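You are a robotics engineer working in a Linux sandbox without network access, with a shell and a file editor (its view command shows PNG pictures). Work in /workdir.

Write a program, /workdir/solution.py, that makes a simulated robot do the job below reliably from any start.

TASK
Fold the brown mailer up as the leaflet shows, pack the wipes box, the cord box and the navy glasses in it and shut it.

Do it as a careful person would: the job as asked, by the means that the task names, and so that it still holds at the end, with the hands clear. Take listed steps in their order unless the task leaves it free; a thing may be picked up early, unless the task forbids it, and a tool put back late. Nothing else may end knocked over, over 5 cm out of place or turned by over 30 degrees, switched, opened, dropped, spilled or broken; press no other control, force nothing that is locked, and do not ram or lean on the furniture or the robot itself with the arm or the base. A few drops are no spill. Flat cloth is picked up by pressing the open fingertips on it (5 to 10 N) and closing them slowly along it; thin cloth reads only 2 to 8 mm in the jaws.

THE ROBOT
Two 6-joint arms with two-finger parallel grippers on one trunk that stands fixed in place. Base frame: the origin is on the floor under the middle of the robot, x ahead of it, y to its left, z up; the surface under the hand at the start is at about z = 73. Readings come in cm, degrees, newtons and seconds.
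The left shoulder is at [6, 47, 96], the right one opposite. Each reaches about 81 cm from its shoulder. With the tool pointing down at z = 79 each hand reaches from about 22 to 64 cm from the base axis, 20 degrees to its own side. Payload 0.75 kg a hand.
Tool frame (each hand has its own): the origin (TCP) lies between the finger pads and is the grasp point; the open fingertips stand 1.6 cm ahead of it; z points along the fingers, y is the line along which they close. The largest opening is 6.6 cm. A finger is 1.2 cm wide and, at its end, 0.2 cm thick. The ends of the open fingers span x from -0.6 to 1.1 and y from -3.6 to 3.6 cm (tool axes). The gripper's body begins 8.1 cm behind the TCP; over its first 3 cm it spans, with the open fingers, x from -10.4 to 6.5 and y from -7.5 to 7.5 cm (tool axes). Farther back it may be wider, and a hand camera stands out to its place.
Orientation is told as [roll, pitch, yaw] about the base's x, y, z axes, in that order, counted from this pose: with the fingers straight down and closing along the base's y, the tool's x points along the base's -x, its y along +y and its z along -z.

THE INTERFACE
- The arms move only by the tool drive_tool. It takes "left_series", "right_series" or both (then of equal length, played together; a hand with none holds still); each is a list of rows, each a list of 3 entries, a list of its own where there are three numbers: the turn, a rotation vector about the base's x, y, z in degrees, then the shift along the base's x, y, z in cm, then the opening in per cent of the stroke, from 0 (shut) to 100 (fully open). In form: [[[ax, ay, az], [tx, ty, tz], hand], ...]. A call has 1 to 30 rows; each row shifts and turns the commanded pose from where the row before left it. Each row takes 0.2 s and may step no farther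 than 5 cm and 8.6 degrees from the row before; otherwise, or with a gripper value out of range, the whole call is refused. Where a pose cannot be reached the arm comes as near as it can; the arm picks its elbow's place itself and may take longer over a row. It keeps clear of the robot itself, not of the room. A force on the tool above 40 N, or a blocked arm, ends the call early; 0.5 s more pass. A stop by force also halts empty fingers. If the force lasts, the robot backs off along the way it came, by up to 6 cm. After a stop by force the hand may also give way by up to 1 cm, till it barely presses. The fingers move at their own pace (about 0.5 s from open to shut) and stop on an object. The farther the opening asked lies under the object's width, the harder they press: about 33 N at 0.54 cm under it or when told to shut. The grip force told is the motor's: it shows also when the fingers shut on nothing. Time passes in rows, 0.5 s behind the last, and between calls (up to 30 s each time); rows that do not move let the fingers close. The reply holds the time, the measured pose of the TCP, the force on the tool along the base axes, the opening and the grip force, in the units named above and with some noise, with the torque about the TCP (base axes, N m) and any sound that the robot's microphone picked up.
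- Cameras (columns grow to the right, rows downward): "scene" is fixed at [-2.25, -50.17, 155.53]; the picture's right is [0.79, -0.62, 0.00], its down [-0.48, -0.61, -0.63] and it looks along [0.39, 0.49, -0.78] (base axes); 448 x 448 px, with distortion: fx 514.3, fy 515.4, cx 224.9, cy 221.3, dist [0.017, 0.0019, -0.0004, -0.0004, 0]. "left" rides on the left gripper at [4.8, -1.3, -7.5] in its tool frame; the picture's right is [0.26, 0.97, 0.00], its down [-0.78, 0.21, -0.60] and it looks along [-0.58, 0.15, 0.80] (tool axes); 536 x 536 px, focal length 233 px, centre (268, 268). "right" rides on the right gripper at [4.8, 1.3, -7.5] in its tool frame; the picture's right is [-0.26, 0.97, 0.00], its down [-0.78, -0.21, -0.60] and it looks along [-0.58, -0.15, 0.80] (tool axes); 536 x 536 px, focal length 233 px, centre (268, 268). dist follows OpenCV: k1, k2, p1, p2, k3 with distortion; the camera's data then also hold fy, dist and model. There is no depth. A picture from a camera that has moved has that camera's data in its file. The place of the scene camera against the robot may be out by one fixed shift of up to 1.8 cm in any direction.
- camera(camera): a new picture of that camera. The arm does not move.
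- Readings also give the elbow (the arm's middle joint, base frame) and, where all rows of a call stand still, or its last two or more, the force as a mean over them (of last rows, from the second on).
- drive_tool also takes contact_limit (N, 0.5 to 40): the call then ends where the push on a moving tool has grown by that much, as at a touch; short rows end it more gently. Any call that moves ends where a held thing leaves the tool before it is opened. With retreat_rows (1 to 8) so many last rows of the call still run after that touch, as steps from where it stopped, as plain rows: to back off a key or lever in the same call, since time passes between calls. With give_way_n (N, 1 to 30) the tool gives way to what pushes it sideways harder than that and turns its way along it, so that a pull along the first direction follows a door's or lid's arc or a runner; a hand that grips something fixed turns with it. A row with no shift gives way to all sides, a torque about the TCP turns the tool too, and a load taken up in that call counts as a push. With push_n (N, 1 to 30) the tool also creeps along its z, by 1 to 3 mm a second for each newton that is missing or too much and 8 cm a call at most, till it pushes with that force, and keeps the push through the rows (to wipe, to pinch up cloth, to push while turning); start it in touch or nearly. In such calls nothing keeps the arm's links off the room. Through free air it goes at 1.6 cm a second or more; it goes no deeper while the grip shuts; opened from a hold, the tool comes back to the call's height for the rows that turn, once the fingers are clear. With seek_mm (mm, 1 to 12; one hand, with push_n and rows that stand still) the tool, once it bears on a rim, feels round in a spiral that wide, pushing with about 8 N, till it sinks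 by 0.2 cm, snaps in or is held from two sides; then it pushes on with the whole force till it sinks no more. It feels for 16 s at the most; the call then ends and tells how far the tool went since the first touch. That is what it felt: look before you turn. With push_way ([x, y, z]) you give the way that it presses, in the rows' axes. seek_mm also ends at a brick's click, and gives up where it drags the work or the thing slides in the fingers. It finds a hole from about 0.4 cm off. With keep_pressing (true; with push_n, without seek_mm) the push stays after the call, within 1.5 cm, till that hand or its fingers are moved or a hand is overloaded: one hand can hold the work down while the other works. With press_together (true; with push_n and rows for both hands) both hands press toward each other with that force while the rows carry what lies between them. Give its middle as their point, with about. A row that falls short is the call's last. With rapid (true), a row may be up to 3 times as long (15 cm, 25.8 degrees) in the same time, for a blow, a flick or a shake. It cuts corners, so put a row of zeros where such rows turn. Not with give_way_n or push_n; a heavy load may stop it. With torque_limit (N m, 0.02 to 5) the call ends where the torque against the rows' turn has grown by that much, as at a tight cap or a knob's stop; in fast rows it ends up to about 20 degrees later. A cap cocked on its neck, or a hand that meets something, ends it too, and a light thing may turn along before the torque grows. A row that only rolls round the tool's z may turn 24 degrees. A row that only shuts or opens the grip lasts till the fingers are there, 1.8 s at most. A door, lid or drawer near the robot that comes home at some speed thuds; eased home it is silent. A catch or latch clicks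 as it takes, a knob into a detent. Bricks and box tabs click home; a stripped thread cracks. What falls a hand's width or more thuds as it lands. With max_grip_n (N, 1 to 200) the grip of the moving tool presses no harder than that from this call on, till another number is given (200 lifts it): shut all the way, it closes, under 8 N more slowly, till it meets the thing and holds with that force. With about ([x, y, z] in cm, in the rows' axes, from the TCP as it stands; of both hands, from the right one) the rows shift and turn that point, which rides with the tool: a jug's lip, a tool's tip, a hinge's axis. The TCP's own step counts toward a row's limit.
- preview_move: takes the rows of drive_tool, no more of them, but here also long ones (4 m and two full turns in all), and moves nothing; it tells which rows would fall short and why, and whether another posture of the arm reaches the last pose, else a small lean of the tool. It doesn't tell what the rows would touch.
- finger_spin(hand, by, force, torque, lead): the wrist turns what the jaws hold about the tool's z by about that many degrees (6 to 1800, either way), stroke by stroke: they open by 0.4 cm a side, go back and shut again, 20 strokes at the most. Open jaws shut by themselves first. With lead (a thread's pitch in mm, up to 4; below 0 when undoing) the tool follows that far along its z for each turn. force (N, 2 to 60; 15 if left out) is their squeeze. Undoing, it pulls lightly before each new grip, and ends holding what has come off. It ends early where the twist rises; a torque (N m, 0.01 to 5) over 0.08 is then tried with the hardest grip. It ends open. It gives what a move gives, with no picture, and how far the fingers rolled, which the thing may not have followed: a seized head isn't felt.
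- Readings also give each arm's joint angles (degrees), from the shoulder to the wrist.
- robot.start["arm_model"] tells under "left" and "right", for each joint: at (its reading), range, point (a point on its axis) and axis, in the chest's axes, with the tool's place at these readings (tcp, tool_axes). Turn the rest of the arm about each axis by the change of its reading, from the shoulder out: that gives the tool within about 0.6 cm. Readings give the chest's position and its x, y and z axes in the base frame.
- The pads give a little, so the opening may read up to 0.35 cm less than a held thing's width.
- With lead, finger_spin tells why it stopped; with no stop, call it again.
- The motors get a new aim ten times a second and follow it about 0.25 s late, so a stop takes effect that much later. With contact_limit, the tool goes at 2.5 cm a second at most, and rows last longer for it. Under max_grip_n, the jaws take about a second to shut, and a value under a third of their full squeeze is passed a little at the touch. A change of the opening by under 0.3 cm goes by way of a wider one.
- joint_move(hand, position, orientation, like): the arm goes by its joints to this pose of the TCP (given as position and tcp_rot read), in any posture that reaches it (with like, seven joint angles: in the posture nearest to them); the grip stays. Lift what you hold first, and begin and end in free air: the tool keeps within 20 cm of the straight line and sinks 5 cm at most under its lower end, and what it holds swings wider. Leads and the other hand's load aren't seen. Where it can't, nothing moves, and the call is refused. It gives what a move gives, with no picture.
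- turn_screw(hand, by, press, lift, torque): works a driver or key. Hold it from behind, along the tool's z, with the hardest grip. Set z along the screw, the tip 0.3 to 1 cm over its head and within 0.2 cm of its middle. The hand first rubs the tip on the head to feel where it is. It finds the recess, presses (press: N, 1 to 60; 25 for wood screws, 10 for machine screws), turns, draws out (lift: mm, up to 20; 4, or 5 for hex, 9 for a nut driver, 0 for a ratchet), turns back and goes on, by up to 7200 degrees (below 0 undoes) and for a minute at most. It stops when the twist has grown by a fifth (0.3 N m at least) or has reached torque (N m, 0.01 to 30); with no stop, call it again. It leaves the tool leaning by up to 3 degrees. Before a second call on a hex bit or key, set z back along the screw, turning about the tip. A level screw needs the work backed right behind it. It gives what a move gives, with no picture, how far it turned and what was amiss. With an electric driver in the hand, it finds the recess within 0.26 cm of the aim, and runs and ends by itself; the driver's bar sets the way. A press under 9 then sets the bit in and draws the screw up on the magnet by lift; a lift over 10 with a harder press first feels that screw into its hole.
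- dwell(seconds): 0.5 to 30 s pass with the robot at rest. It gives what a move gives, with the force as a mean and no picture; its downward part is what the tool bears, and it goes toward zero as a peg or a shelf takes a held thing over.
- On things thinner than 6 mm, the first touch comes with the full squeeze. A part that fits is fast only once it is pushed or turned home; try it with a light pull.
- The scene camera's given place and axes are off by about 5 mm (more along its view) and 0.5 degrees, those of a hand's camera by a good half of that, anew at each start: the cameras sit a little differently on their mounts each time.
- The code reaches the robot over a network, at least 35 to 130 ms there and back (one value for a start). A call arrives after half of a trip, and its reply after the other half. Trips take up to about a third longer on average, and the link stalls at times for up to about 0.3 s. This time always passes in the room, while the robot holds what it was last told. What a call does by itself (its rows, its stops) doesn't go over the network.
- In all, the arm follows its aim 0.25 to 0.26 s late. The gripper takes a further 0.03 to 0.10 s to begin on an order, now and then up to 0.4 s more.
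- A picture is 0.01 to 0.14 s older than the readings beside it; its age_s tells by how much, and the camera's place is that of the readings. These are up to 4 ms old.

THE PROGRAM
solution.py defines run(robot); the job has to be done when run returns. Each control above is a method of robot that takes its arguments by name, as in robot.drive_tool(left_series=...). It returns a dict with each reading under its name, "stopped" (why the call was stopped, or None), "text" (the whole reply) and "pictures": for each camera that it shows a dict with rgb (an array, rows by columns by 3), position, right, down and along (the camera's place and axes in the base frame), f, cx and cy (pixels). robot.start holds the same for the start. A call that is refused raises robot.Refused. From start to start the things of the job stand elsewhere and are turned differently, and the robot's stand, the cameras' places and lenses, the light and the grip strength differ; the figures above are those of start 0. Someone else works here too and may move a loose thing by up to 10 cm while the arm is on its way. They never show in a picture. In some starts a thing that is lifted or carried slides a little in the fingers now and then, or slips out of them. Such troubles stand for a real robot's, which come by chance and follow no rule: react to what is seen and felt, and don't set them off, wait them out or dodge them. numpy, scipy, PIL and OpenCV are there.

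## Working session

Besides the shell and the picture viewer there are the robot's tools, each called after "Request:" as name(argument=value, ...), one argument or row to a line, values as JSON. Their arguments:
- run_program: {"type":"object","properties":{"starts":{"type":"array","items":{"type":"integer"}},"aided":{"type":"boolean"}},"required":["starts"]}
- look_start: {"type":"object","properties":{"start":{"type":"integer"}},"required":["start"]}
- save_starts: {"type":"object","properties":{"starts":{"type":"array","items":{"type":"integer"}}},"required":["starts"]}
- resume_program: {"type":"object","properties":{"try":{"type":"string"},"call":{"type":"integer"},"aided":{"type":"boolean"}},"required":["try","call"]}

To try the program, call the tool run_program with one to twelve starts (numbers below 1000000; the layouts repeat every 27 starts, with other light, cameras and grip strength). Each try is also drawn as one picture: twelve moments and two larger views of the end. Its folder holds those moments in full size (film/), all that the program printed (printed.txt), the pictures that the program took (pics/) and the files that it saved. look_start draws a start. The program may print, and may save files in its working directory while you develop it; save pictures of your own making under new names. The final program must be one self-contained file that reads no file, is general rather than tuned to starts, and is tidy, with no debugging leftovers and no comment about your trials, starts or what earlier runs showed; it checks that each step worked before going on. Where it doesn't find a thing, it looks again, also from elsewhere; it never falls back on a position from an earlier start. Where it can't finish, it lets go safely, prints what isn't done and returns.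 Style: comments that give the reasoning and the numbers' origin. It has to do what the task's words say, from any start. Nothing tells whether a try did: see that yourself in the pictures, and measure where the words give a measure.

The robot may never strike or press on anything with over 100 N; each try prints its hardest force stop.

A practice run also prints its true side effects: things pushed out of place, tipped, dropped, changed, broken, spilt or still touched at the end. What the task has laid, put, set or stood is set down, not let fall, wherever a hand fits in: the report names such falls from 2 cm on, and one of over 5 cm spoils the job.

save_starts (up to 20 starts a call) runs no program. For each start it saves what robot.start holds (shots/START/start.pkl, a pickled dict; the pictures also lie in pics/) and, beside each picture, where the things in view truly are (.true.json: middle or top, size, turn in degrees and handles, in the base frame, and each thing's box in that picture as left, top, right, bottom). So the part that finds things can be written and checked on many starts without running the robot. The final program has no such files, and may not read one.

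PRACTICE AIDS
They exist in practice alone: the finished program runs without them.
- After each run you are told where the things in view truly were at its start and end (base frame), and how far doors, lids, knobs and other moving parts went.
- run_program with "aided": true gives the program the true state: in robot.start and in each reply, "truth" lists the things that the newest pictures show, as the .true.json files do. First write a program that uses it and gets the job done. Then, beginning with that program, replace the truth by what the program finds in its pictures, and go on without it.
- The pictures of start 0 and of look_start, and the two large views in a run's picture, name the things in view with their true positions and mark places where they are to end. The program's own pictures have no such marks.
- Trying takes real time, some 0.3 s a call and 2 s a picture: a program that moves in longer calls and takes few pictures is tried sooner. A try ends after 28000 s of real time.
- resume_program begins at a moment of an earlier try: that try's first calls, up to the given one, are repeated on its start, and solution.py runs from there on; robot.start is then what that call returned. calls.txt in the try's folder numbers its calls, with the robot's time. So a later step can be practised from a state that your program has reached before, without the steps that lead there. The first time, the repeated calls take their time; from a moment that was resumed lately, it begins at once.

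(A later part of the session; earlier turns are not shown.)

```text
truly, parts that move: brown mailer left back ear turns from 90 (shut) to 0 (open) degrees: 0 at the start, -75.5 to 158.8 on the way, 89.5 at the end; brown mailer left outer wall turns from 90 (shut) to 0 (open) degrees: -0 at the start, -0.1 to 90.2 on the way, 89.6 at the end; brown mailer left wall top turns from 90 (shut) to 0 (open) degrees: -0 at the start, -0.3 to 98.9 on the way, 94.9 at the end; brown mailer left inner wall turns from 90 (shut) to 0 (open) degrees: -0 at the start, -0 to 109.8 on the way, 84.4 at the end; brown mailer left lid wing turns from 90 (shut) to 0 (open) degrees: 0 at the start, 0 to 172 on the way, 151.1 at the end; brown mailer back wall turns from 90 (shut) to 0 (open) degrees: -0 at the start, -0 to 161.9 on the way, 91.2 at the end; brown mailer left front ear turns from 90 (shut) to 0 (open) degrees: -0 at the start, -74.4 to 172 on the way, 89.4 at the end; brown mailer lid turns from 90 (shut) to 0 (open) degrees: -0 at the start, -47.4 to 91.5 on the way, 85.6 at the end
END 1287s real 1997s; ! raise_back(1,) 1 halted ! raise_front(1,) 1 ! pack('wipes box',) 1 ! pack('cord box',) 1

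start 50: the program ran to its end; ended at 1192 s after 568 calls; force stops 0; side effects: none; picture: runs/083_start50/film.png
truly, at the start (base frame, cm): brown mailer middle [35.5, 4.5, 73.1], turned -64.0 degrees; wipes box middle [56.5, -26.2, 73.8], turned 91.0 degrees; brown mailer inside top [35.8, 4.7, 73.3], turned -64.0 degrees; cord box middle [58.7, 28.7, 73.8], turned 92.0 degrees; navy glasses middle [29.5, -22.6, 74.3], turned -26.0 degrees; brown mailer left back ear middle [37.7, 18.7, 73.1], turned to 0.0 degrees (shut 90.0, open 0.0); brown mailer left outer wall middle [29.8, 16.2, 73.1], turned to -0.0 degrees (shut 90.0, open 0.0); brown mailer left lid wing middle [45.5, 21.6, 73.1], turned to 0.0 degrees (shut 90.0, open 0.0); brown mailer back wall middle [43.0, 8.1, 73.1], turned to -0.0 degrees (shut 90.0, open 0.0); brown mailer left wall top middle [28.3, 19.4, 73.1], turned to -0.0 degrees (shut 90.0, open 0.0); brown mailer right inner wall middle [44.1, -13.4, 73.1], turned to -0.0 degrees (shut 90.0, open 0.0); brown mailer left inner wall middle [26.9, 22.4, 73.1], turned to -0.0 degrees (shut 90.0, open 0.0); brown mailer right wall top middle [42.6, -10.3, 73.1], turned to -0.0 degrees (shut 90.0, open 0.0); brown mailer lid middle [50.3, 11.6, 73.1], turned to -0.0 degrees (shut 90.0, open 0.0); navy glasses right temple middle [29.4, -21.6, 73.8], turned to 87.6 degrees (shut 88.0, open 0.0); brown mailer right front ear middle [33.2, -9.6, 73.1], turned to -0.0 degrees (shut 90.0, open 0.0)
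truly, at the end (base frame, cm): brown mailer right wall top middle [39.1, -2.1, 79.4], turned to 93.7 degrees (shut 90.0, open 0.0); brown mailer left wall top middle [38.7, 17.0, 79.4], turned to 94.7 degrees (shut 90.0, open 0.0); brown mailer right outer wall middle [39.1, -2.4, 76.3], turned to 89.6 degrees (shut 90.0, open 0.0); brown mailer left outer wall middle [38.7, 17.3, 76.3], turned to 89.6 degrees (shut 90.0, open 0.0); brown mailer left lid wing middle [38.9, 15.9, 76.9], turned to 96.4 degrees (shut 90.0, open 0.0); brown mailer right lid wing middle [39.2, -0.7, 77.0], turned to 103.0 degrees (shut 90.0, open 0.0); brown mailer right inner wall middle [39.1, -1.7, 76.3], turned to 85.6 degrees (shut 90.0, open 0.0); brown mailer left inner wall middle [38.7, 16.6, 76.3], turned to 84.6 degrees (shut 90.0, open 0.0); brown mailer lid middle [38.9, 7.4, 79.2], turned to 91.4 degrees (shut 90.0, open 0.0); brown mailer back wall middle [44.0, 7.5, 76.3], turned to 91.2 degrees (shut 90.0, open 0.0); brown mailer tuck flap middle [34.0, 7.3, 76.2], turned to 88.1 degrees (shut 90.0, open 0.0); brown mailer front wall middle [33.6, 7.3, 76.3], turned to 87.0 degrees (shut 90.0, open 0.0); leaflet middle [76.5, -4.6, 86.3], turned -91.0 degrees; sun stick middle [26.3, -46.5, 74.2], turned -94.0 degrees; orange sunglasses middle [34.6, -49.9, 73.9], turned -87.0 degrees
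truly, parts that move: brown mailer left back ear turns from 90 (shut) to 0 (open) degrees: 0 at the start, -73.8 to 162.2 on the way, 89.5 at the end; brown mailer left outer wall turns from 90 (shut) to 0 (open) degrees: -0 at the start, -0.1 to 90.3 on the way, 89.6 at the end; brown mailer left lid wing turns from 90 (shut) to 0 (open) degrees: 0 at the start, 0 to 172 on the way, 96.4 at the end; brown mailer back wall turns from 90 (shut) to 0 (open) degrees: -0 at the start, -0 to 161.5 on the way, 91.2 at the end; brown mailer left wall top turns from 90 (shut) to 0 (open) degrees: -0 at the start, -0.4 to 98.2 on the way, 94.7 at the end; brown mailer right inner wall turns from 90 (shut) to 0 (open) degrees: -0 at the start, -0 to 110.7 on the way, 85.6 at the end; brown mailer left inner wall turns from 90 (shut) to 0 (open) degrees: -0 at the start, -0.1 to 109.6 on the way, 84.6 at the end; brown mailer right wall top turns from 90 (shut) to 0 (open) degrees: -0 at the start, -1 to 98.9 on the way, 93.7 at the end
END 1192s real 1886s;

start 51: the program ran to its end; ended at 1180 s after 593 calls; force stops 0; side effects: none; picture: runs/083_start51/film.png
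truly, at the start (base frame, cm): brown mailer middle [24.7, 6.8, 73.1], turned -90.0 degrees; wipes box middle [51.3, -16.0, 73.8], turned 146.0 degrees; brown mailer inside top [25.1, 6.8, 73.3], turned -90.0 degrees; cord box middle [42.2, 28.0, 73.8], turned -29.0 degrees; navy glasses middle [37.7, -18.1, 74.3], turned 19.0 degrees; navy glasses right temple middle [36.9, -17.5, 73.8], turned to 87.6 degrees (shut 88.0, open 0.0); navy glasses left temple middle [37.8, -17.2, 73.2], turned to 85.0 degrees (shut 85.0, open 0.0); brown mailer left lid wing middle [41.2, 17.7, 73.1], turned to 0.0 degrees (shut 90.0, open 0.0); brown mailer left back ear middle [32.9, 18.5, 73.1], turned to 0.0 degrees (shut 90.0, open 0.0); brown mailer right lid wing middle [41.1, -4.3, 73.1], turned to 0.0 degrees (shut 90.0, open 0.0); brown mailer right back ear middle [32.8, -5.0, 73.1], turned to 0.0 degrees (shut 90.0, open 0.0); brown mailer lid middle [41.2, 6.7, 73.1], turned to -0.0 degrees (shut 90.0, open 0.0); brown mailer right inner wall middle [24.6, -13.1, 73.1], turned to -0.0 degrees (shut 90.0, open 0.0); brown mailer back wall middle [33.0, 6.7, 73.1], turned to -0.0 degrees (shut 90.0, open 0.0); brown mailer right wall top middle [24.6, -9.7, 73.1], turned to -0.0 degrees (shut 90.0, open 0.0); brown mailer tuck flap middle [48.9, 6.6, 73.1], turned to -0.0 degrees (shut 90.0, open 0.0)
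truly, at the end (base frame, cm): brown mailer left wall top middle [40.6, 13.1, 79.4], turned to 94.8 degrees (shut 90.0, open 0.0); brown mailer right wall top middle [40.2, -6.0, 79.4], turned to 94.4 degrees (shut 90.0, open 0.0); brown mailer left outer wall middle [40.6, 13.4, 76.3], turned to 89.6 degrees (shut 90.0, open 0.0); brown mailer left lid wing middle [40.7, 12.0, 76.9], turned to 95.0 degrees (shut 90.0, open 0.0); brown mailer right outer wall middle [40.2, -6.3, 76.3], turned to 89.6 degrees (shut 90.0, open 0.0); brown mailer left inner wall middle [40.6, 12.7, 76.3], turned to 84.5 degrees (shut 90.0, open 0.0); brown mailer left front ear middle [37.5, 13.1, 76.3], turned to 89.4 degrees (shut 90.0, open 0.0); brown mailer right lid wing middle [40.4, -4.6, 77.0], turned to 103.0 degrees (shut 90.0, open 0.0); brown mailer right inner wall middle [40.2, -5.6, 76.3], turned to 85.0 degrees (shut 90.0, open 0.0); brown mailer right front ear middle [37.1, -5.9, 76.3], turned to 89.4 degrees (shut 90.0, open 0.0); brown mailer lid middle [40.4, 3.5, 79.2], turned to 91.4 degrees (shut 90.0, open 0.0); brown mailer tuck flap middle [35.5, 3.6, 76.2], turned to 88.0 degrees (shut 90.0, open 0.0); brown mailer front wall middle [35.0, 3.7, 76.3], turned to 85.3 degrees (shut 90.0, open 0.0); brown mailer back wall middle [45.5, 3.4, 76.3], turned to 91.2 degrees (shut 90.0, open 0.0); leaflet middle [69.6, 15.3, 86.3], turned -84.0 degrees; blue tray middle [44.5, -40.0, 74.7], turned -90.0 degrees
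truly, parts that move: navy glasses right temple turns from 88 (shut) to 0 (open) degrees: 87.6 at the start, 87.5 to 87.7 on the way, 87.6 at the end; navy glasses left temple turns from 85 (shut) to 0 (open) degrees: 85 at the start, 84.7 to 85 on the way, 85 at the end; brown mailer left lid wing turns from 90 (shut) to 0 (open) degrees: 0 at the start, 0 to 172 on the way, 95 at the end; brown mailer left back ear turns from 90 (shut) to 0 (open) degrees: 0 at the start, -74.1 to 165.2 on the way, 89.5 at the end; brown mailer right lid wing turns from 90 (shut) to 0 (open) degrees: 0 at the start, 0 to 172 on the way, 103 at the end; brown mailer right back ear turns from 90 (shut) to 0 (open) degrees: 0 at the start, -74.1 to 159.7 on the way, 89.5 at the end; brown mailer lid turns from 90 (shut) to 0 (open) degrees: -0 at the start, -45.8 to 91.5 on the way, 91.4 at the end; brown mailer right inner wall turns from 90 (shut) to 0 (open) degrees: -0 at the start, -0 to 109.9 on the way, 85 at the end
END 1180s real 1870s;

start 52: the program ran to its end; ended at 1123 s after 552 calls; force stops 0; side effects: none; picture: runs/083_start52/film.png
truly, at the start (base frame, cm): brown mailer middle [26.0, 4.2, 73.1], turned -114.0 degrees; wipes box middle [47.3, -28.1, 73.8], turned 171.0 degrees; brown mailer inside top [26.4, 4.1, 73.3], turned -114.0 degrees; cord box middle [53.1, 21.9, 73.8], turned -31.0 degrees; navy glasses middle [31.2, -30.2, 74.3], turned 1.0 degrees; brown mailer left back ear middle [38.2, 11.7, 73.1], turned to 0.0 degrees (shut 90.0, open 0.0); brown mailer left lid wing middle [45.5, 7.7, 73.1], turned to 0.0 degrees (shut 90.0, open 0.0); brown mailer left outer wall middle [31.2, 16.1, 73.1], turned to -0.0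 degrees (shut 90.0, open 0.0); brown mailer left wall top middle [32.6, 19.3, 73.1], turned to -0.0 degrees (shut 90.0, open 0.0); brown mailer back wall middle [33.7, 0.9, 73.1], turned to -0.0 degrees (shut 90.0, open 0.0); brown mailer left inner wall middle [34.0, 22.4, 73.1], turned to -0.0 degrees (shut 90.0, open 0.0); brown mailer lid middle [41.1, -2.4, 73.1], turned to -0.0 degrees (shut 90.0, open 0.0); brown mailer right lid wing middle [36.7, -12.4, 73.1], turned to 0.0 degrees (shut 90.0, open 0.0); navy glasses right temple middle [30.7, -29.4, 73.8], turned to 87.6 degrees (shut 88.0, open 0.0); navy glasses left temple middle [31.7, -29.3, 73.2], turned to 85.0 degrees (shut 85.0, open 0.0); brown mailer left front ear middle [23.3, 18.2, 73.1], turned to -0.0 degrees (shut 90.0, open 0.0)
truly, at the end (base frame, cm): brown mailer middle [40.1, 1.8, 73.1], turned -90.0 degrees; brown mailer left wall top middle [40.0, 11.3, 79.4], turned to 94.9 degrees (shut 90.0, open 0.0); brown mailer right wall top middle [40.1, -7.7, 79.4], turned to 94.3 degrees (shut 90.0, open 0.0); brown mailer left outer wall middle [40.0, 11.7, 76.3], turned to 89.6 degrees (shut 90.0, open 0.0); brown mailer left lid wing middle [40.2, 10.2, 76.9], turned to 97.2 degrees (shut 90.0, open 0.0); brown mailer right outer wall middle [40.1, -8.1, 76.3], turned to 89.6 degrees (shut 90.0, open 0.0); brown mailer right lid wing middle [40.3, -6.4, 77.0], turned to 103.0 degrees (shut 90.0, open 0.0); brown mailer left inner wall middle [40.0, 10.9, 76.3], turned to 84.5 degrees (shut 90.0, open 0.0); brown mailer left front ear middle [36.9, 11.3, 76.3], turned to 89.4 degrees (shut 90.0, open 0.0); brown mailer right inner wall middle [40.1, -7.3, 76.3], turned to 85.0 degrees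 (shut 90.0, open 0.0); brown mailer right front ear middle [37.0, -7.7, 76.3], turned to 89.5 degrees (shut 90.0, open 0.0); brown mailer lid middle [40.1, 1.8, 79.2], turned to 91.4 degrees (shut 90.0, open 0.0); brown mailer back wall middle [45.2, 1.8, 76.3], turned to 91.2 degrees (shut 90.0, open 0.0); brown mailer tuck flap middle [35.2, 1.8, 76.2], turned to 88.0 degrees (shut 90.0, open 0.0); brown mailer front wall middle [34.7, 1.8, 76.3], turned to 85.1 degrees (shut 90.0, open 0.0); leaflet middle [70.6, 0.3, 86.3], turned -89.0 degrees
truly, parts that move: brown mailer left back ear turns from 90 (shut) to 0 (open) degrees: 0 at the start, -74.9 to 163.8 on the way, 89.5 at the end; brown mailer left lid wing turns from 90 (shut) to 0 (open) degrees: 0 at the start, 0 to 172 on the way, 97.2 at the end; brown mailer left outer wall turns from 90 (shut) to 0 (open) degrees: -0 at the start, -0.1 to 90.2 on the way, 89.6 at the end; brown mailer left wall top turns from 90 (shut) to 0 (open) degrees: -0 at the start, -0 to 98.3 on the way, 94.9 at the end; brown mailer back wall turns from 90 (shut) to 0 (open) degrees: -0 at the start, -0 to 161.8 on the way, 91.2 at the end; brown mailer left inner wall turns from 90 (shut) to 0 (open) degrees: -0 at the start, -0.1 to 109.6 on the way, 84.5 at the end; brown mailer lid turns from 90 (shut) to 0 (open) degrees: -0 at the start, -47.4 to 91.5 on the way, 91.4 at the end; brown mailer right lid wing turns from 90 (shut) to 0 (open) degrees: 0 at the start, 0 to 172 on the way, 103 at the end
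END 1123s real 1878s;

start 53: the program ran to its end; ended at 1197 s after 564 calls; force stops 0; side effects: none; picture: runs/083_start53/film.png
truly, at the start (base frame, cm): brown mailer middle [33.1, -8.8, 73.1], turned -95.0 degrees; wipes box middle [58.1, -27.2, 73.8], turned -100.0 degrees; brown mailer inside top [33.5, -8.8, 73.3], turned -95.0 degrees; cord box middle [51.7, 14.1, 73.8], turned 41.0 degrees; navy glasses middle [41.6, -34.7, 74.3], turned 26.0 degrees; navy glasses right temple middle [40.8, -34.2, 73.8], turned to 87.6 degrees (shut 88.0, open 0.0); navy glasses left temple middle [41.6, -33.7, 73.2], turned to 85.0 degrees (shut 85.0, open 0.0); brown mailer right inner wall middle [31.3, -28.6, 73.1], turned to -0.0 degrees (shut 90.0, open 0.0); brown mailer right wall top middle [31.6, -25.2, 73.1], turned to -0.0 degrees (shut 90.0, open 0.0); brown mailer left wall top middle [34.7, 7.6, 73.1], turned to -0.0 degrees (shut 90.0, open 0.0); brown mailer left outer wall middle [34.4, 4.2, 73.1], turned to -0.0 degrees (shut 90.0, open 0.0); brown mailer left inner wall middle [35.0, 11.0, 73.1], turned to -0.0 degrees (shut 90.0, open 0.0); orange sunglasses middle [34.6, -54.9, 73.9], turned -87.0 degrees; brown mailer right back ear middle [40.2, -21.2, 73.1], turned to 0.0 degrees (shut 90.0, open 0.0); sun stick middle [26.3, -51.5, 74.2], turned -94.0 degrees; brown mailer right outer wall middle [31.9, -21.7, 73.1], turned to -0.0 degrees (shut 90.0, open 0.0)
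truly, at the end (base frame, cm): brown mailer left wall top middle [40.7, 9.7, 79.4], turned to 94.8 degrees (shut 90.0, open 0.0); brown mailer right wall top middle [40.4, -9.3, 79.4], turned to 94.4 degrees (shut 90.0, open 0.0); brown mailer left outer wall middle [40.7, 10.1, 76.3], turned to 89.6 degrees (shut 90.0, open 0.0); brown mailer left lid wing middle [40.8, 8.6, 76.9], turned to 97.6 degrees (shut 90.0, open 0.0); brown mailer right outer wall middle [40.4, -9.7, 76.3], turned to 89.6 degrees (shut 90.0, open 0.0); brown mailer left inner wall middle [40.7, 9.3, 76.3], turned to 84.5 degrees (shut 90.0, open 0.0); brown mailer right lid wing middle [40.6, -8.0, 77.0], turned to 103.1 degrees (shut 90.0, open 0.0); brown mailer right inner wall middle [40.4, -8.9, 76.3], turned to 84.9 degrees (shut 90.0, open 0.0); brown mailer lid middle [40.6, 0.2, 79.2], turned to 91.4 degrees (shut 90.0, open 0.0); brown mailer tuck flap middle [35.7, 0.3, 76.2], turned to 88.1 degrees (shut 90.0, open 0.0); brown mailer front wall middle [35.3, 0.3, 76.3], turned to 87.3 degrees (shut 90.0, open 0.0); brown mailer back wall middle [45.6, 0.1, 76.3], turned to 91.2 degrees (shut 90.0, open 0.0); leaflet middle [73.8, 1.4, 86.3], turned -88.0 degrees; sun stick middle [26.3, -51.5, 74.2], turned -94.0 degrees; orange sunglasses middle [34.6, -54.9, 73.9], turned -87.0 degrees; blue tray middle [49.5, -55.0, 74.7], turned -90.0 degrees
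truly, parts that move: navy glasses right temple turns from 88 (shut) to 0 (open) degrees: 87.6 at the start, 87.4 to 87.7 on the way, 87.6 at the end; navy glasses left temple turns from 85 (shut) to 0 (open) degrees: 85 at the start, 84.6 to 85 on the way, 85 at the end; brown mailer right inner wall turns from 90 (shut) to 0 (open) degrees: -0 at the start, -0.1 to 110 on the way, 84.9 at the end; brown mailer right wall top turns from 90 (shut) to 0 (open) degrees: -0 at the start, -0.3 to 99.5 on the way, 94.4 at the end; brown mailer left wall top turns from 90 (shut) to 0 (open) degrees: -0 at the start, -0.9 to 98.9 on the way, 94.8 at the end; brown mailer left outer wall turns from 90 (shut) to 0 (open) degrees: -0 at the start, -0.1 to 90 on the way, 89.6 at the end; brown mailer left inner wall turns from 90 (shut) to 0 (open) degrees: -0 at the start, -0 to 110 on the way, 84.5 at the end; brown mailer right back ear turns from 90 (shut) to 0 (open) degrees: 0 at the start, -71.3 to 161 on the way, 89.5 at the end
END 1196s real 1875s;

start 54: the program ran to its end; ended at 1206 s after 605 calls; force stops 0; side effects: none; picture: runs/083_start54/film.png
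truly, at the start (base frame, cm): brown mailer middle [28.3, -6.7, 73.1], turned -79.0 degrees; wipes box middle [59.6, -16.7, 73.8], turned 110.0 degrees; brown mailer inside top [28.7, -6.6, 73.3], turned -79.0 degrees; cord box middle [47.1, 19.2, 73.8], turned -152.0 degrees; navy glasses middle [34.8, -34.4, 74.3], turned 35.0 degrees; brown mailer right wall top middle [31.4, -22.9, 73.1], turned to -0.0 degrees (shut 90.0, open 0.0); brown mailer left outer wall middle [25.9, 6.1, 73.1], turned to -0.0 degrees (shut 90.0, open 0.0); brown mailer right inner wall middle [32.1, -26.2, 73.1], turned to -0.0 degrees (shut 90.0, open 0.0); brown mailer right outer wall middle [30.8, -19.4, 73.1], turned to -0.0 degrees (shut 90.0, open 0.0); brown mailer left back ear middle [34.1, 6.4, 73.1], turned to 0.0 degrees (shut 90.0, open 0.0); brown mailer left wall top middle [25.2, 9.5, 73.1], turned to -0.0 degrees (shut 90.0, open 0.0); brown mailer right back ear middle [38.5, -16.7, 73.1], turned to 0.0 degrees (shut 90.0, open 0.0); navy glasses right temple middle [33.9, -34.0, 73.8], turned to 87.6 degrees (shut 88.0, open 0.0); brown mailer left inner wall middle [24.6, 12.9, 73.1], turned to -0.0 degrees (shut 90.0, open 0.0); navy glasses left temple middle [34.7, -33.4, 73.2], turned to 85.0 degrees (shut 85.0, open 0.0); brown mailer left front ear middle [18.1, 3.3, 73.1], turned to -0.0 degrees (shut 90.0, open 0.0)
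truly, at the end (base frame, cm): brown mailer right wall top middle [39.7, -6.9, 79.4], turned to 94.0 degrees (shut 90.0, open 0.0); brown mailer left wall top middle [40.1, 12.1, 79.5], turned to 87.8 degrees (shut 90.0, open 0.0); brown mailer right outer wall middle [39.7, -7.3, 76.3], turned to 89.6 degrees (shut 90.0, open 0.0); brown mailer right lid wing middle [39.9, -5.6, 77.0], turned to 103.0 degrees (shut 90.0, open 0.0); brown mailer left outer wall middle [40.2, 12.4, 76.3], turned to 89.6 degrees (shut 90.0, open 0.0); brown mailer left lid wing middle [40.3, 11.0, 76.9], turned to 96.7 degrees (shut 90.0, open 0.0); brown mailer right inner wall middle [39.7, -6.6, 76.3], turned to 85.4 degrees (shut 90.0, open 0.0); brown mailer left inner wall middle [40.1, 11.7, 76.4], turned to 91.5 degrees (shut 90.0, open 0.0); brown mailer right front ear middle [36.6, -6.9, 76.3], turned to 89.4 degrees (shut 90.0, open 0.0); brown mailer left front ear middle [37.0, 12.2, 76.3], turned to 89.4 degrees (shut 90.0, open 0.0); brown mailer lid middle [39.9, 2.6, 79.2], turned to 91.4 degrees (shut 90.0, open 0.0); brown mailer back wall middle [45.0, 2.5, 76.3], turned to 91.2 degrees (shut 90.0, open 0.0); brown mailer tuck flap middle [35.0, 2.7, 76.2], turned to 88.1 degrees (shut 90.0, open 0.0); brown mailer front wall middle [34.5, 2.7, 76.3], turned to 85.6 degrees (shut 90.0, open 0.0); leaflet middle [76.5, 1.7, 86.3], turned -90.0 degrees; sun stick middle [26.3, -51.5, 74.2], turned -94.0 degrees
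truly, parts that move: brown mailer right wall top turns from 90 (shut) to 0 (open) degrees: -0 at the start, -1 to 98.6 on the way, 94 at the end; brown mailer left outer wall turns from 90 (shut) to 0 (open) degrees: -0 at the start, -0.1 to 90 on the way, 89.6 at the end; brown mailer right inner wall turns from 90 (shut) to 0 (open) degrees: -0 at the start, -0 to 109.8 on the way, 85.4 at the end; brown mailer right outer wall turns from 90 (shut) to 0 (open) degrees: -0 at the start, -0.4 to 90.1 on the way, 89.6 at the end; brown mailer left back ear turns from 90 (shut) to 0 (open) degrees: 0 at the start, -75.3 to 165.2 on the way, 89.5 at the end; brown mailer left wall top turns from 90 (shut) to 0 (open) degrees: -0 at the start, -0 to 98.5 on the way, 87.8 at the end; brown mailer right back ear turns from 90 (shut) to 0 (open) degrees: 0 at the start, -49.4 to 162.4 on the way, 89.5 at the end; navy glasses right temple turns from 88 (shut) to 0 (open) degrees: 87.6 at the start, 87.4 to 87.7 on the way, 87.6 at the end
END 1206s real 1998s; ! pack('cord box',) 1

start 55: the program ran to its end; ended at 1146 s after 552 calls; force stops 0; side effects: none; picture: runs/083_start55/film.png
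truly, at the start (base frame, cm): brown mailer middle [31.5, 7.3, 73.1], turned -117.0 degrees; wipes box middle [56.3, -20.2, 73.8], turned 22.0 degrees; brown mailer inside top [31.9, 7.1, 73.3], turned -117.0 degrees; cord box middle [53.8, 30.1, 73.8], turned 8.0 degrees; navy glasses middle [35.1, -21.1, 74.3], turned -18.0 degrees; brown mailer right back ear middle [33.4, -6.9, 73.1], turned to 0.0 degrees (shut 90.0, open 0.0); brown mailer left front ear middle [29.6, 21.5, 73.1], turned to -0.0 degrees (shut 90.0, open 0.0); brown mailer left outer wall middle [37.4, 18.9, 73.1], turned to -0.0 degrees (shut 90.0, open 0.0); navy glasses right temple middle [34.9, -20.1, 73.8], turned to 87.6 degrees (shut 88.0, open 0.0); brown mailer right lid wing middle [41.1, -10.0, 73.1], turned to 0.0 degrees (shut 90.0, open 0.0); brown mailer front wall middle [24.1, 11.1, 73.1], turned to 0.0 degrees (shut 90.0, open 0.0); navy glasses left temple middle [35.8, -20.3, 73.2], turned to 85.0 degrees (shut 85.0, open 0.0); brown mailer left wall top middle [39.0, 22.0, 73.1], turned to -0.0 degrees (shut 90.0, open 0.0); brown mailer right wall top middle [24.0, -7.4, 73.1], turned to -0.0 degrees (shut 90.0, open 0.0); brown mailer right outer wall middle [25.6, -4.3, 73.1], turned to -0.0 degrees (shut 90.0, open 0.0); brown mailer right inner wall middle [22.5, -10.4, 73.1], turned to -0.0 degrees (shut 90.0, open 0.0)
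truly, at the end (base frame, cm): brown mailer right wall top middle [38.6, -3.7, 79.4], turned to 93.9 degrees (shut 90.0, open 0.0); brown mailer left wall top middle [39.5, 15.3, 79.4], turned to 94.9 degrees (shut 90.0, open 0.0); brown mailer right outer wall middle [38.6, -4.0, 76.3], turned to 89.6 degrees (shut 90.0, open 0.0); brown mailer right lid wing middle [38.8, -2.4, 77.0], turned to 103.0 degrees (shut 90.0, open 0.0); brown mailer right inner wall middle [38.6, -3.3, 76.3], turned to 85.4 degrees (shut 90.0, open 0.0); brown mailer left outer wall middle [39.5, 15.6, 76.3], turned to 89.6 degrees (shut 90.0, open 0.0); brown mailer right front ear middle [35.4, -3.6, 76.3], turned to 89.4 degrees (shut 90.0, open 0.0); brown mailer left lid wing middle [39.6, 14.2, 76.9], turned to 97.6 degrees (shut 90.0, open 0.0); brown mailer left inner wall middle [39.4, 14.9, 76.3], turned to 84.4 degrees (shut 90.0, open 0.0); brown mailer left front ear middle [36.3, 15.4, 76.3], turned to 89.4 degrees (shut 90.0, open 0.0); brown mailer lid middle [39.0, 5.8, 79.2], turned to 91.4 degrees (shut 90.0, open 0.0); brown mailer back wall middle [44.1, 5.6, 76.3], turned to 91.2 degrees (shut 90.0, open 0.0); brown mailer tuck flap middle [34.1, 6.0, 76.2], turned to 88.0 degrees (shut 90.0, open 0.0); brown mailer front wall middle [33.6, 6.0, 76.3], turned to 85.1 degrees (shut 90.0, open 0.0); sun stick middle [26.3, -36.5, 74.2], turned -94.0 degrees; orange sunglasses middle [34.6, -39.9, 73.9], turned -87.0 degrees
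truly, parts that move: brown mailer right back ear turns from 90 (shut) to 0 (open) degrees: 0 at the start, -75.3 to 159.4 on the way, 89.5 at the end; brown mailer left front ear turns from 90 (shut) to 0 (open) degrees: -0 at the start, -76.4 to 172 on the way, 89.4 at the end; brown mailer left outer wall turns from 90 (shut) to 0 (open) degrees: -0 at the start, -0.1 to 90.1 on the way, 89.6 at the end; navy glasses right temple turns from 88 (shut) to 0 (open) degrees: 87.6 at the start, 87.5 to 87.7 on the way, 87.6 at the end; brown mailer right lid wing turns from 90 (shut) to 0 (open) degrees: 0 at the start, 0 to 172 on the way, 103 at the end; brown mailer front wall turns from 90 (shut) to 0 (open) degrees: 0 at the start, 0 to 160.7 on the way, 85.1 at the end; navy glasses left temple turns from 85 (shut) to 0 (open) degrees: 85 at the start, 84.7 to 85 on the way, 85 at the end; brown mailer left wall top turns from 90 (shut) to 0 (open) degrees: -0 at the start, -0.2 to 98.5 on the way, 94.9 at the end
END 1146s real 1803s;

start 56: the program ran to its end; ended at 1130 s after 558 calls; force stops 0; side effects: none; picture: runs/083_start56/film.png
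truly, at the start (base frame, cm): brown mailer middle [30.1, 3.9, 73.1], turned -81.0 degrees; wipes box middle [48.2, -18.4, 73.8], turned -102.0 degrees; brown mailer inside top [30.5, 4.0, 73.3], turned -81.0 degrees; cord box middle [51.4, 30.1, 73.8], turned -49.0 degrees; navy glasses middle [32.1, -28.5, 74.3], turned 28.0 degrees; brown mailer right wall top middle [32.7, -12.4, 73.1], turned to -0.0 degrees (shut 90.0, open 0.0); brown mailer right inner wall middle [33.3, -15.7, 73.1], turned to -0.0 degrees (shut 90.0, open 0.0); brown mailer right outer wall middle [32.1, -8.9, 73.1], turned to -0.0 degrees (shut 90.0, open 0.0); brown mailer left back ear middle [36.2, 16.8, 73.1], turned to 0.0 degrees (shut 90.0, open 0.0); brown mailer right back ear middle [40.0, -6.4, 73.1], turned to 0.0 degrees (shut 90.0, open 0.0); brown mailer left outer wall middle [28.0, 16.7, 73.1], turned to -0.0 degrees (shut 90.0, open 0.0); brown mailer right front ear middle [23.9, -9.0, 73.1], turned to -0.0 degrees (shut 90.0, open 0.0); brown mailer left wall top middle [27.4, 20.2, 73.1], turned to -0.0 degrees (shut 90.0, open 0.0); brown mailer back wall middle [38.3, 5.3, 73.1], turned to -0.0 degrees (shut 90.0, open 0.0); navy glasses right temple middle [31.2, -28.0, 73.8], turned to 87.6 degrees (shut 88.0, open 0.0); navy glasses left temple middle [32.0, -27.5, 73.2], turned to 85.0 degrees (shut 85.0, open 0.0)
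truly, at the end (base frame, cm): brown mailer left wall top middle [40.3, 13.3, 79.4], turned to 94.9 degrees (shut 90.0, open 0.0); brown mailer right wall top middle [40.6, -5.7, 79.4], turned to 94.0 degrees (shut 90.0, open 0.0); brown mailer left outer wall middle [40.3, 13.6, 76.3], turned to 89.6 degrees (shut 90.0, open 0.0); brown mailer right outer wall middle [40.6, -6.1, 76.3], turned to 89.6 degrees (shut 90.0, open 0.0); brown mailer left lid wing middle [40.4, 12.2, 76.9], turned to 97.0 degrees (shut 90.0, open 0.0); brown mailer right lid wing middle [40.7, -4.4, 77.0], turned to 103.0 degrees (shut 90.0, open 0.0); brown mailer left inner wall middle [40.3, 12.9, 76.3], turned to 84.4 degrees (shut 90.0, open 0.0); brown mailer right inner wall middle [40.6, -5.4, 76.3], turned to 85.3 degrees (shut 90.0, open 0.0); brown mailer lid middle [40.5, 3.8, 79.2], turned to 91.4 degrees (shut 90.0, open 0.0); brown mailer front wall middle [35.2, 3.7, 76.3], turned to 88.9 degrees (shut 90.0, open 0.0); brown mailer tuck flap middle [35.5, 3.7, 76.2], turned to 88.1 degrees (shut 90.0, open 0.0); brown mailer back wall middle [45.5, 3.9, 76.3], turned to 91.2 degrees (shut 90.0, open 0.0); orange sunglasses middle [34.6, -44.9, 73.9], turned -87.0 degrees; blue tray middle [49.5, -45.0, 74.7], turned -90.0 degrees; leaflet middle [76.9, 8.2, 86.3], turned -90.0 degrees
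truly, parts that move: brown mailer right wall top turns from 90 (shut) to 0 (open) degrees: -0 at the start, -1 to 98.8 on the way, 94 at the end; brown mailer right inner wall turns from 90 (shut) to 0 (open) degrees: -0 at the start, -0.4 to 110 on the way, 85.3 at the end; brown mailer right outer wall turns from 90 (shut) to 0 (open) degrees: -0 at the start, -0.2 to 90.2 on the way, 89.6 at the end; brown mailer left back ear turns from 90 (shut) to 0 (open) degrees: 0 at the start, -75 to 165.5 on the way, 89.5 at the end; brown mailer right back ear turns from 90 (shut) to 0 (open) degrees: 0 at the start, -75 to 162.7 on the way, 89.5 at the end; brown mailer left outer wall turns from 90 (shut) to 0 (open) degrees: -0 at the start, -0.1 to 90.4 on the way, 89.6 at the end; brown mailer right front ear turns from 90 (shut) to 0 (open) degrees: -0 at the start, -76 to 172 on the way, 89.4 at the end; brown mailer left wall top turns from 90 (shut) to 0 (open) degrees: -0 at the start, -0.1 to 98.8 on the way, 94.9 at the end
END 1130s real 1893s;

start 57: the program ran to its end; ended at 1182 s after 570 calls; force stops 0; side effects: none; picture: runs/083_start57/film.png
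truly, at the start (base frame, cm): brown mailer middle [27.5, -12.6, 73.1], turned -57.0 degrees; wipes box middle [51.7, -40.2, 73.8], turned -166.0 degrees; brown mailer inside top [27.8, -12.4, 73.3], turned -57.0 degrees; cord box middle [39.5, 16.8, 73.8], turned 77.0 degrees; navy glasses middle [34.6, -40.8, 74.3], turned -25.0 degrees; brown mailer left back ear middle [28.0, 1.7, 73.1], turned to 0.0 degrees (shut 90.0, open 0.0); brown mailer back wall middle [34.5, -8.1, 73.1], turned to -0.0 degrees (shut 90.0, open 0.0); brown mailer left outer wall middle [20.4, -1.7, 73.1], turned to -0.0 degrees (shut 90.0, open 0.0); brown mailer left wall top middle [18.5, 1.2, 73.1], turned to -0.0 degrees (shut 90.0, open 0.0); brown mailer left lid wing middle [35.3, 5.5, 73.1], turned to 0.0 degrees (shut 90.0, open 0.0); brown mailer lid middle [41.3, -3.7, 73.1], turned to -0.0 degrees (shut 90.0, open 0.0); brown mailer left inner wall middle [16.7, 4.1, 73.1], turned to -0.0 degrees (shut 90.0, open 0.0); brown mailer left front ear middle [14.3, -7.2, 73.1], turned to -0.0 degrees (shut 90.0, open 0.0); brown mailer front wall middle [20.5, -17.1, 73.1], turned to 0.0 degrees (shut 90.0, open 0.0); brown mailer right back ear middle [40.7, -18.1, 73.1], turned to 0.0 degrees (shut 90.0, open 0.0); brown mailer tuck flap middle [47.8, 0.5, 73.1], turned to -0.0 degrees (shut 90.0, open 0.0)
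truly, at the end (base frame, cm): brown mailer middle [40.5, -6.3, 73.1], turned -91.0 degrees; brown mailer left wall top middle [40.7, 3.2, 79.4], turned to 94.8 degrees (shut 90.0, open 0.0); brown mailer right wall top middle [40.3, -15.8, 79.4], turned to 92.3 degrees (shut 90.0, open 0.0); brown mailer left outer wall middle [40.7, 3.6, 76.3], turned to 89.6 degrees (shut 90.0, open 0.0); brown mailer left lid wing middle [40.8, 2.1, 76.9], turned to 96.3 degrees (shut 90.0, open 0.0); brown mailer right outer wall middle [40.3, -16.1, 76.3], turned to 89.6 degrees (shut 90.0, open 0.0); brown mailer left inner wall middle [40.7, 2.8, 76.3], turned to 84.5 degrees (shut 90.0, open 0.0); brown mailer right lid wing middle [40.5, -14.5, 77.0], turned to 102.9 degrees (shut 90.0, open 0.0); brown mailer right inner wall middle [40.3, -15.4, 76.4], turned to 87.0 degrees (shut 90.0, open 0.0); brown mailer lid middle [40.5, -6.3, 79.2], turned to 91.4 degrees (shut 90.0, open 0.0); brown mailer front wall middle [35.3, -6.2, 76.3], turned to 88.3 degrees (shut 90.0, open 0.0); brown mailer tuck flap middle [35.6, -6.2, 76.2], turned to 88.1 degrees (shut 90.0, open 0.0); brown mailer back wall middle [45.6, -6.4, 76.3], turned to 91.2 degrees (shut 90.0, open 0.0); leaflet middle [71.4, -14.2, 86.3], turned -90.0 degrees; blue tray middle [44.5, -60.0, 74.7], turned -90.0 degrees; orange sunglasses middle [29.6, -59.9, 73.9], turned -87.0 degrees
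truly, parts that move: brown mailer left back ear turns from 90 (shut) to 0 (open) degrees: 0 at the start, -52.4 to 157.6 on the way, 89.5 at the end; brown mailer back wall turns from 90 (shut) to 0 (open) degrees: -0 at the start, -0 to 161.9 on the way, 91.2 at the end; brown mailer left outer wall turns from 90 (shut) to 0 (open) degrees: -0 at the start, -0.7 to 90.3 on the way, 89.6 at the end; brown mailer left wall top turns from 90 (shut) to 0 (open) degrees: -0 at the start, -1.1 to 99.5 on the way, 94.8 at the end; brown mailer left lid wing turns from 90 (shut) to 0 (open) degrees: 0 at the start, -1.5 to 172 on the way, 96.3 at the end; brown mailer lid turns from 90 (shut) to 0 (open) degrees: -0 at the start, -46.8 to 91.5 on the way, 91.4 at the end; brown mailer left inner wall turns from 90 (shut) to 0 (open) degrees: -0 at the start, -0 to 110 on the way, 84.5 at the end; brown mailer left front ear turns from 90 (shut) to 0 (open) degrees: -0 at the start, -77.2 to 172 on the way, 89.4 at the end
END 1182s real 1840s;

start 58: the program ran to its end; ended at 1178 s after 566 calls; force stops 0; side effects: none; picture: runs/083_start58/film.png
truly, at the start (base frame, cm): brown mailer middle [37.3, -12.8, 73.1], turned -51.0 degrees; wipes box middle [60.6, -25.8, 73.8], turned 96.0 degrees; brown mailer inside top [37.6, -12.6, 73.3], turned -51.0 degrees; cord box middle [60.7, 23.6, 73.8], turned -169.0 degrees; navy glasses middle [37.2, -36.1, 74.3], turned 5.0 degrees; brown mailer left back ear middle [36.4, 1.5, 73.1], turned to 0.0 degrees (shut 90.0, open 0.0); brown mailer left outer wall middle [29.2, -2.6, 73.1], turned to -0.0 degrees (shut 90.0, open 0.0); brown mailer left wall top middle [27.0, 0.1, 73.1], turned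 to -0.0 degrees (shut 90.0, open 0.0); brown mailer left lid wing middle [43.3, 6.0, 73.1], turned to 0.0 degrees (shut 90.0, open 0.0); brown mailer left inner wall middle [24.9, 2.7, 73.1], turned to -0.0 degrees (shut 90.0, open 0.0); brown mailer back wall middle [43.8, -7.6, 73.1], turned to -0.0 degrees (shut 90.0, open 0.0); brown mailer lid middle [50.2, -2.5, 73.1], turned to -0.0 degrees (shut 90.0, open 0.0); brown mailer left front ear middle [23.6, -8.7, 73.1], turned to -0.0 degrees (shut 90.0, open 0.0); navy glasses right temple middle [36.6, -35.2, 73.8], turned to 87.6 degrees (shut 88.0, open 0.0); navy glasses left temple middle [37.6, -35.1, 73.2], turned to 85.0 degrees (shut 85.0, open 0.0); brown mailer right front ear middle [38.3, -27.1, 73.1], turned to -0.0 degrees (shut 90.0, open 0.0)
truly, at the end (base frame, cm): brown mailer right wall top middle [39.5, -6.7, 79.4], turned to 91.9 degrees (shut 90.0, open 0.0); brown mailer left wall top middle [39.1, 12.3, 79.4], turned to 94.8 degrees (shut 90.0, open 0.0); brown mailer right outer wall middle [39.5, -7.1, 76.3], turned to 89.6 degrees (shut 90.0, open 0.0); brown mailer left outer wall middle [39.1, 12.7, 76.3], turned to 89.6 degrees (shut 90.0, open 0.0); brown mailer left lid wing middle [39.3, 11.2, 76.9], turned to 96.6 degrees (shut 90.0, open 0.0); brown mailer right lid wing middle [39.6, -5.4, 77.0], turned to 103.0 degrees (shut 90.0, open 0.0); brown mailer right inner wall middle [39.5, -6.3, 76.4], turned to 87.5 degrees (shut 90.0, open 0.0); brown mailer left inner wall middle [39.1, 11.9, 76.3], turned to 84.5 degrees (shut 90.0, open 0.0); brown mailer lid middle [39.3, 2.8, 79.2], turned to 91.4 degrees (shut 90.0, open 0.0); brown mailer back wall middle [44.4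, 2.9, 76.3], turned to 91.2 degrees (shut 90.0, open 0.0); brown mailer front wall middle [34.1, 2.7, 76.3], turned to 88.1 degrees (shut 90.0, open 0.0); brown mailer tuck flap middle [34.4, 2.7, 76.2], turned to 88.1 degrees (shut 90.0, open 0.0); sun stick middle [31.3, -51.5, 74.2], turned -94.0 degrees; leaflet middle [79.9, -4.8, 86.3], turned -93.0 degrees; orange sunglasses middle [39.6, -54.9, 73.9], turned -87.0 degrees
truly, parts that move: brown mailer left back ear turns from 90 (shut) to 0 (open) degrees: 0 at the start, -75.7 to 166 on the way, 89.5 at the end; brown mailer left outer wall turns from 90 (shut) to 0 (open) degrees: -0 at the start, -0.1 to 90.4 on the way, 89.6 at the end; brown mailer left wall top turns from 90 (shut) to 0 (open) degrees: -0 at the start, -0.7 to 98.6 on the way, 94.8 at the end; brown mailer left lid wing turns from 90 (shut) to 0 (open) degrees: 0 at the start, 0 to 172 on the way, 96.6 at the end; brown mailer left inner wall turns from 90 (shut) to 0 (open) degrees: -0 at the start, -0 to 110.2 on the way, 84.5 at the end; brown mailer back wall turns from 90 (shut) to 0 (open) degrees: -0 at the start, -0 to 162 on the way, 91.2 at the end; brown mailer lid turns from 90 (shut) to 0 (open) degrees: -0 at the start, -46.3 to 91.5 on the way, 91.4 at the end; brown mailer left front ear turns from 90 (shut) to 0 (open) degrees: -0 at the start, -76.4 to 172 on the way, 89.4 at the end
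END 1178s real 1884s;
```

```bash
cd /workdir; ./r 83_49 '== raise_back' 42 190; echo ...; ./r 83_49 '== pack' 62 170 | grep -v hover;  ./r 83_49 '== shut_lid' 12
```

```text
81 == raise_back(1,) 0 t125 |
84 held: r p[-1.5 -2.7 0.4] e[0. 0.2 0. ] F[-3 -6 26] g0.0 |
86 look fit0.91 err(-0.0,-0.0,-0) : |
87 !! an arm was stopped t138 l p[22.6 9.2 0.8] e[-0.3 0.1 -0.3] F[-5 4 5] g0.0 r p[-1.5 -2.9 0.4] e[0. 0.2 0. ] F[-3 -6 24] g0.0 |
98 look fit0.87 err(-0.0,0.0,-0) : | M(32.4,2.9,2.5)
98 == raise_back(1,) 1 t155 |
103 held: r p[-1.6 -2.7 0.4] e[-0.1 0.1 0. ] F[-3 -6 21] g0.0 |
105 look fit0.89 err(-0.0,-0.0,-0) : |
109 peg15: l p[23.2 6.5 4.7] e[0.3 0.5 -0.7] F[2 0 -3] g0.0 | M(32.7,2.9,0.8) b=6 l=23
110 peg: l p[5.7 6.9 17.1] e[1.8 1. -0.1] F[6 1 -3] g0.0 | b=69 l=35
116 look fit0.84 err(-0.0,-0.0,-0) : | b=29 l=18
116 == tip_blank(1,) 0 t189 |
120 dragged: l p[6.2 13.1 0.4] e[0.1 0.2 0.1] F[-5 2 8] g0.0 r p[5.7 -16.6 0.4] e[0.1 0.2 -0. ] F[-7 -1 13] g0.0 | M(38.6,1.3,0.7)
128 look fit0.86 err(-0.0,-0.1,-0) : |
133 held: r p[-7. -0.4 0.4] e[0. -0. 0.] F[1 0 18] g0.0 | b=26
135 look fit0.93 err(-0.0,-0.1,-0) : |
139 pinched: l p[8.7 6. 17.9] e[0.8 0.3 -0.1] F[4 1 0] g0.2 | f=3 b=56 l=30 tilt3
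140 tipped: l p[5.1 6. 24.4] e[0.4 0.3 -1. ] F[3 1 -4] g0.2 r p[-7. -0.5 0.4] e[0. -0.1 0.1] F[-2 -2 20] g0.0 | M(37.5,1.2,0.5) f=38 b=35 l=15 oL=2 oR=2 tilt38
142 off: | M(38.6,1.2,-0.0) f=10 b=30 l=18 tilt10
147 held: r p[2.8 -1.3 0.4] e[0. 0.1 -0. ] F[-4 -4 24] g0.0 | M(38.3,0.8,0.5) b=28 oR=0
149 look fit0.91 err(-0.1,-0.1,-0) : |
154 look fit0.82 err(-0.0,-0.1,-0) : |
154 == raise_front(1,) 0 t262 |
  # 158 ['stopped in row 3 (right hand): the force on the tool passed its limit at 40 N (the readings are from after the stop); the commanded pose is now the measured one']
158 !! halted t275 l p[-7.8 4.4 1.2] e[0. 0. 0.] F[1 0 0] g6.59 r p[3.2 -0.7 0.5] e[0. 0. 0.] F[0 1 0] g0.0 | M(38.5,0.7,0.7)
159 !! an arm was stopped t277 l p[-7.8 4.4 1.2] e[-0. -0. -0.] F[0 -1 0] g6.59 r p[3.1 -1. 0.4] e[-0. -0.2 0.1] F[3 5 6] g0.0 | M(38.5,0.6,0.5) f=12 oL=0
170 look fit0.85 err(-0.0,-0.1,-0) : |
170 == raise_front(1,) 1 t295 |
175 held: r p[2.8 -1.4 0.4] e[0. 0. -0.] F[-3 -6 23] g0.0 |
177 look fit0.94 err(-0.0,-0.1,-0) : |
182 135: l p[1.3 4.4 5.6] e[-0.4 -0.6 -0.1] F[-4 -1 4] g6.59 | f=132
183 flat 10: l p[2.9 4.5 3.5] e[-0.3 -0.5 0.1] F[-9 6 19] g6.55 | f=159 feL=-70 feR=-70
184 flat: l p[3. 4.5 3.5] e[-0.3 -0.5 -0. ] F[-6 2 12] g6.59 | feL=-74 feR=-74
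191 look fit0.87 err(-0.1,-0.1,-0) : | f=89 feL=-38 feR=-38
191 == crease_back(1,) 0 t348 |
194 held: r p[-0.1 -16.9 0.9] e[-0.1 -0. -0.1] F[-1 0 21] g6.4 |
196 look fit0.86 err(-0.1,-0.1,0) : |
201 140: l p[-9.9 6.6 9. ] e[-0. 0.1 0.2] F[1 0 2] g0.0 r p[-0. -16.8 0.9] e[-0.1 -0. -0.1] F[-1 -1 24] g6.4 | l=30
207 look fit0.83 err(-0.1,-0.2,0) l-10: | b=65
207 == press_back(1,) 0 t382 |
210 141: l p[1.1 5.6 4.1] e[0.4 0.1 -0.1] F[4 0 8] g0.0 | b=138 l=18 beL=-2 beR=-2
212 -52: l p[0.8 5.5 3.9] e[0.1 0. -0.4] F[7 2 16] g0.0 r p[-1.3 -6.6 14.7] e[-0.3 -0.3 -0.5] F[-6 -6 0] g0.0 | M(38.8,0.3,3.8) b=143 l=-47 beL=-13 oL=2 tilt1
...
416 == pack('wipes box',) 0 t852 |
  419 wipes box at [ 51.2 -23.2] 54 err [-0.1  -0.26] -1
  421 wipes box at [ 51.4 -22.8] 54 err [0.1  0.14] -1
  423 wipes box at [ 51.4 -22.8] 54 err [0.1  0.14] -1
426 grip: r p[12.1 -24.1 0.6] e[0.2 0.1 0. ] F[-1 -1 1] g4.91 |
  # 427 ['stopped in row 7 (right hand): the held thing left the tool; the commanded pose is now the measured one']
427 !! an arm was stopped t875 l p[3.1 17.4 21.6] e[0. 0. 0.] F[2 0 0] g6.59 r p[11.9 -24.2 7.4] e[0. 0. 0.] F[0 0 1] g2.61 |
435 look fit0.88 err(-0.1,-0.1,-0) tL-5 iL+5 tR-4 iR+5: |
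435 == pack('wipes box',) 1 t883 |
441 look fit0.88 err(-0.1,-0.1,-0) tL-5 iL+5 tR-4 iR+5: |
  444 wipes box at [ 51.  -23.4] 52 err [-0.   -0.16] 0
  447 wipes box at [ 51.2 -23.2] 54 err [0.2  0.04] 2
  449 wipes box at [ 51.2 -23.2] 54 err [0.2  0.04] 2
453 grip: r p[11.6 -24.5 0.3] e[-0.1 0.1 -0.2] F[-1 0 2] g4.95 |
457 look fit0.82 err(0.0,-0.1,-0) tL-5 iL+5 tR-4 iR+5: |
461 set: r p[0.2 -3.1 0.9] e[-0.1 0. 0. ] F[-1 -2 2] g4.91 |
  464 wipes box at [38.4 -2.6] 2 err [0.31 0.09] -3
464 berth 0.1 0.0 -2 front -4.0: |
472 look fit0.87 err(-0.1,-0.1,-0) tL-5 iL+5 tR-4 iR+5: |
472 == pack('cord box',) 0 t940 |
  475 cord box at [55.  27.2] 142 err [ 0.19 -0.25] -2
  477 cord box at [55.2 27. ] 146 err [ 0.39 -0.45] 2
  480 cord box at [55.2 27. ] 146 err [ 0.39 -0.45] 2
483 grip: l p[19.7 25.2 0.5] e[0.2 0. -0. ] F[-2 1 1] g4.45 |
  # 485 ['heard: thud', 'stopped in row 11 (left hand): the held thing left the tool; the commanded pose is now the measured one']
485 !! an arm was stopped t965 l p[1.5 22.7 10.5] e[0. 0. 0.] F[-2 2 1] g1.72 r p[-0.1 -17.4 21.4] e[0. 0. 0.] F[0 0 1] g6.59 |
493 look fit0.87 err(-0.1,-0.1,-0) tL-5 iL+5 tR-5 iR+5: |
493 == pack('cord box',) 1 t976 |
499 look fit0.87 err(-0.1,-0.1,-0) tL-5 iL+5 tR-5 iR+5: |
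  502 cord box at [47.6 25.6] 156 err [-0.2  -0.07] 3
  504 cord box at [48.  25.6] 152 err [ 0.2  -0.07] -1
  507 cord box at [48.  25.6] 152 err [ 0.2  -0.07] -1
512 grip: l p[12. 24.3 0.4] e[-0.2 -0. -0.1] F[2 -2 0] g4.41 |
517 look fit0.87 err(-0.1,0.0,-0) tL-5 iL+5 tR-5 iR+5: |
519 set: l p[0.3 3. 0.7] e[-0. -0.1 -0.1] F[-1 2 2] g4.41 |
  522 cord box at [37.6  3.6] 4 err [-0.01 -0.12] -1
522 berth 0.2 0.1 -0 front -3.9: |
529 look fit0.87 err(-0.1,-0.1,-0) tL-5 iL+5 tR-5 iR+4: |
529 == pack('navy glasses',) 0 t1029 |
  532 navy glasses at [ 37.6 -29.6] 352 err [ 0.02 -0.12] 0
  535 navy glasses at [ 37.4 -29.6] 352 err [-0.18 -0.12] 0
  538 navy glasses at [ 37.4 -29.6] 352 err [-0.18 -0.12] 0
542 grip: r p[0.4 -30.6 0.8] e[-0.1 0. -0.1] F[1 0 -1] g4.49 |
546 look fit0.74 err(-0.1,-0.1,-0) tL-5 iL+5 tR-5 iR+4: |
550 set: r p[0.2 -3.5 3.1] e[-0.2 -0.3 -0. ] F[-2 -2 1] g4.49 |
  553 navy glasses at [38.  0.] 274 err [-0.1  -0.11] 0
553 berth 0.1 0.5 -0 front -3.3: |
561 look fit0.84 err(-0.1,-0.1,-0) tL-5 iL+5 tR-5 iR+4: |
561 == crease_tuck(-1,) 0 t1079 |
564 pinch: l p[6.8 11.5 10.5] e[0.1 -0.1 0. ] F[0 0 1] g0.2 | M(38.0,0.4,5.4)
567 pinch: r p[10.1 -4.6 19. ] e[0.1 -0. -0.1] F[0 0 0] g0.2 | M(37.8,0.4,4.6) tilt1
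568 tuck: r p[5.5 -4.7 15.5] e[0.2 -0.1 0.2] F[-2 -1 2] g0.2 | M(37.7,0.5,3.8) t=117
635 == shut_lid(-1,) 0 t1252 |
638 held: l p[-1.7 8.7 7.3] e[-0. -0.2 -0.1] F[0 1 18] g4.6 |
640 look fit0.88 err(-0.1,-0.0,-0) tL-5 iL+5 tR-4 iR+4: |
642 112: r p[-0.2 -1.2 9.9] e[0.5 -0.2 0.1] F[-3 -1 4] g6.12 | M(40.0,2.2,5.7) l=51 t=114 wL=104
643 entered: r p[-1.6 -1.2 8.3] e[0.5 -0.2 0.5] F[-2 -2 7] g4.37 | l=65 t=115 wL=118
644 76: r p[-2.4 -1.3 8.9] e[1.2 -0.3 0.7] F[-1 -5 13] g5.97 | l=70 t=103 wL=132
646 shut: r p[-3.5 -1.2 7.4] e[0.2 -0.2 0.4] F[-1 -2 14] g5.93 | M(39.1,2.4,7.0) l=92 t=88 wL=144 wR=99
653 look fit0.90 err(-0.1,-0.2,-0) iL+6 wL-55 iR+4: | M(39.0,2.1,6.8) l=86 t=94 wL=151
653 END: |
```

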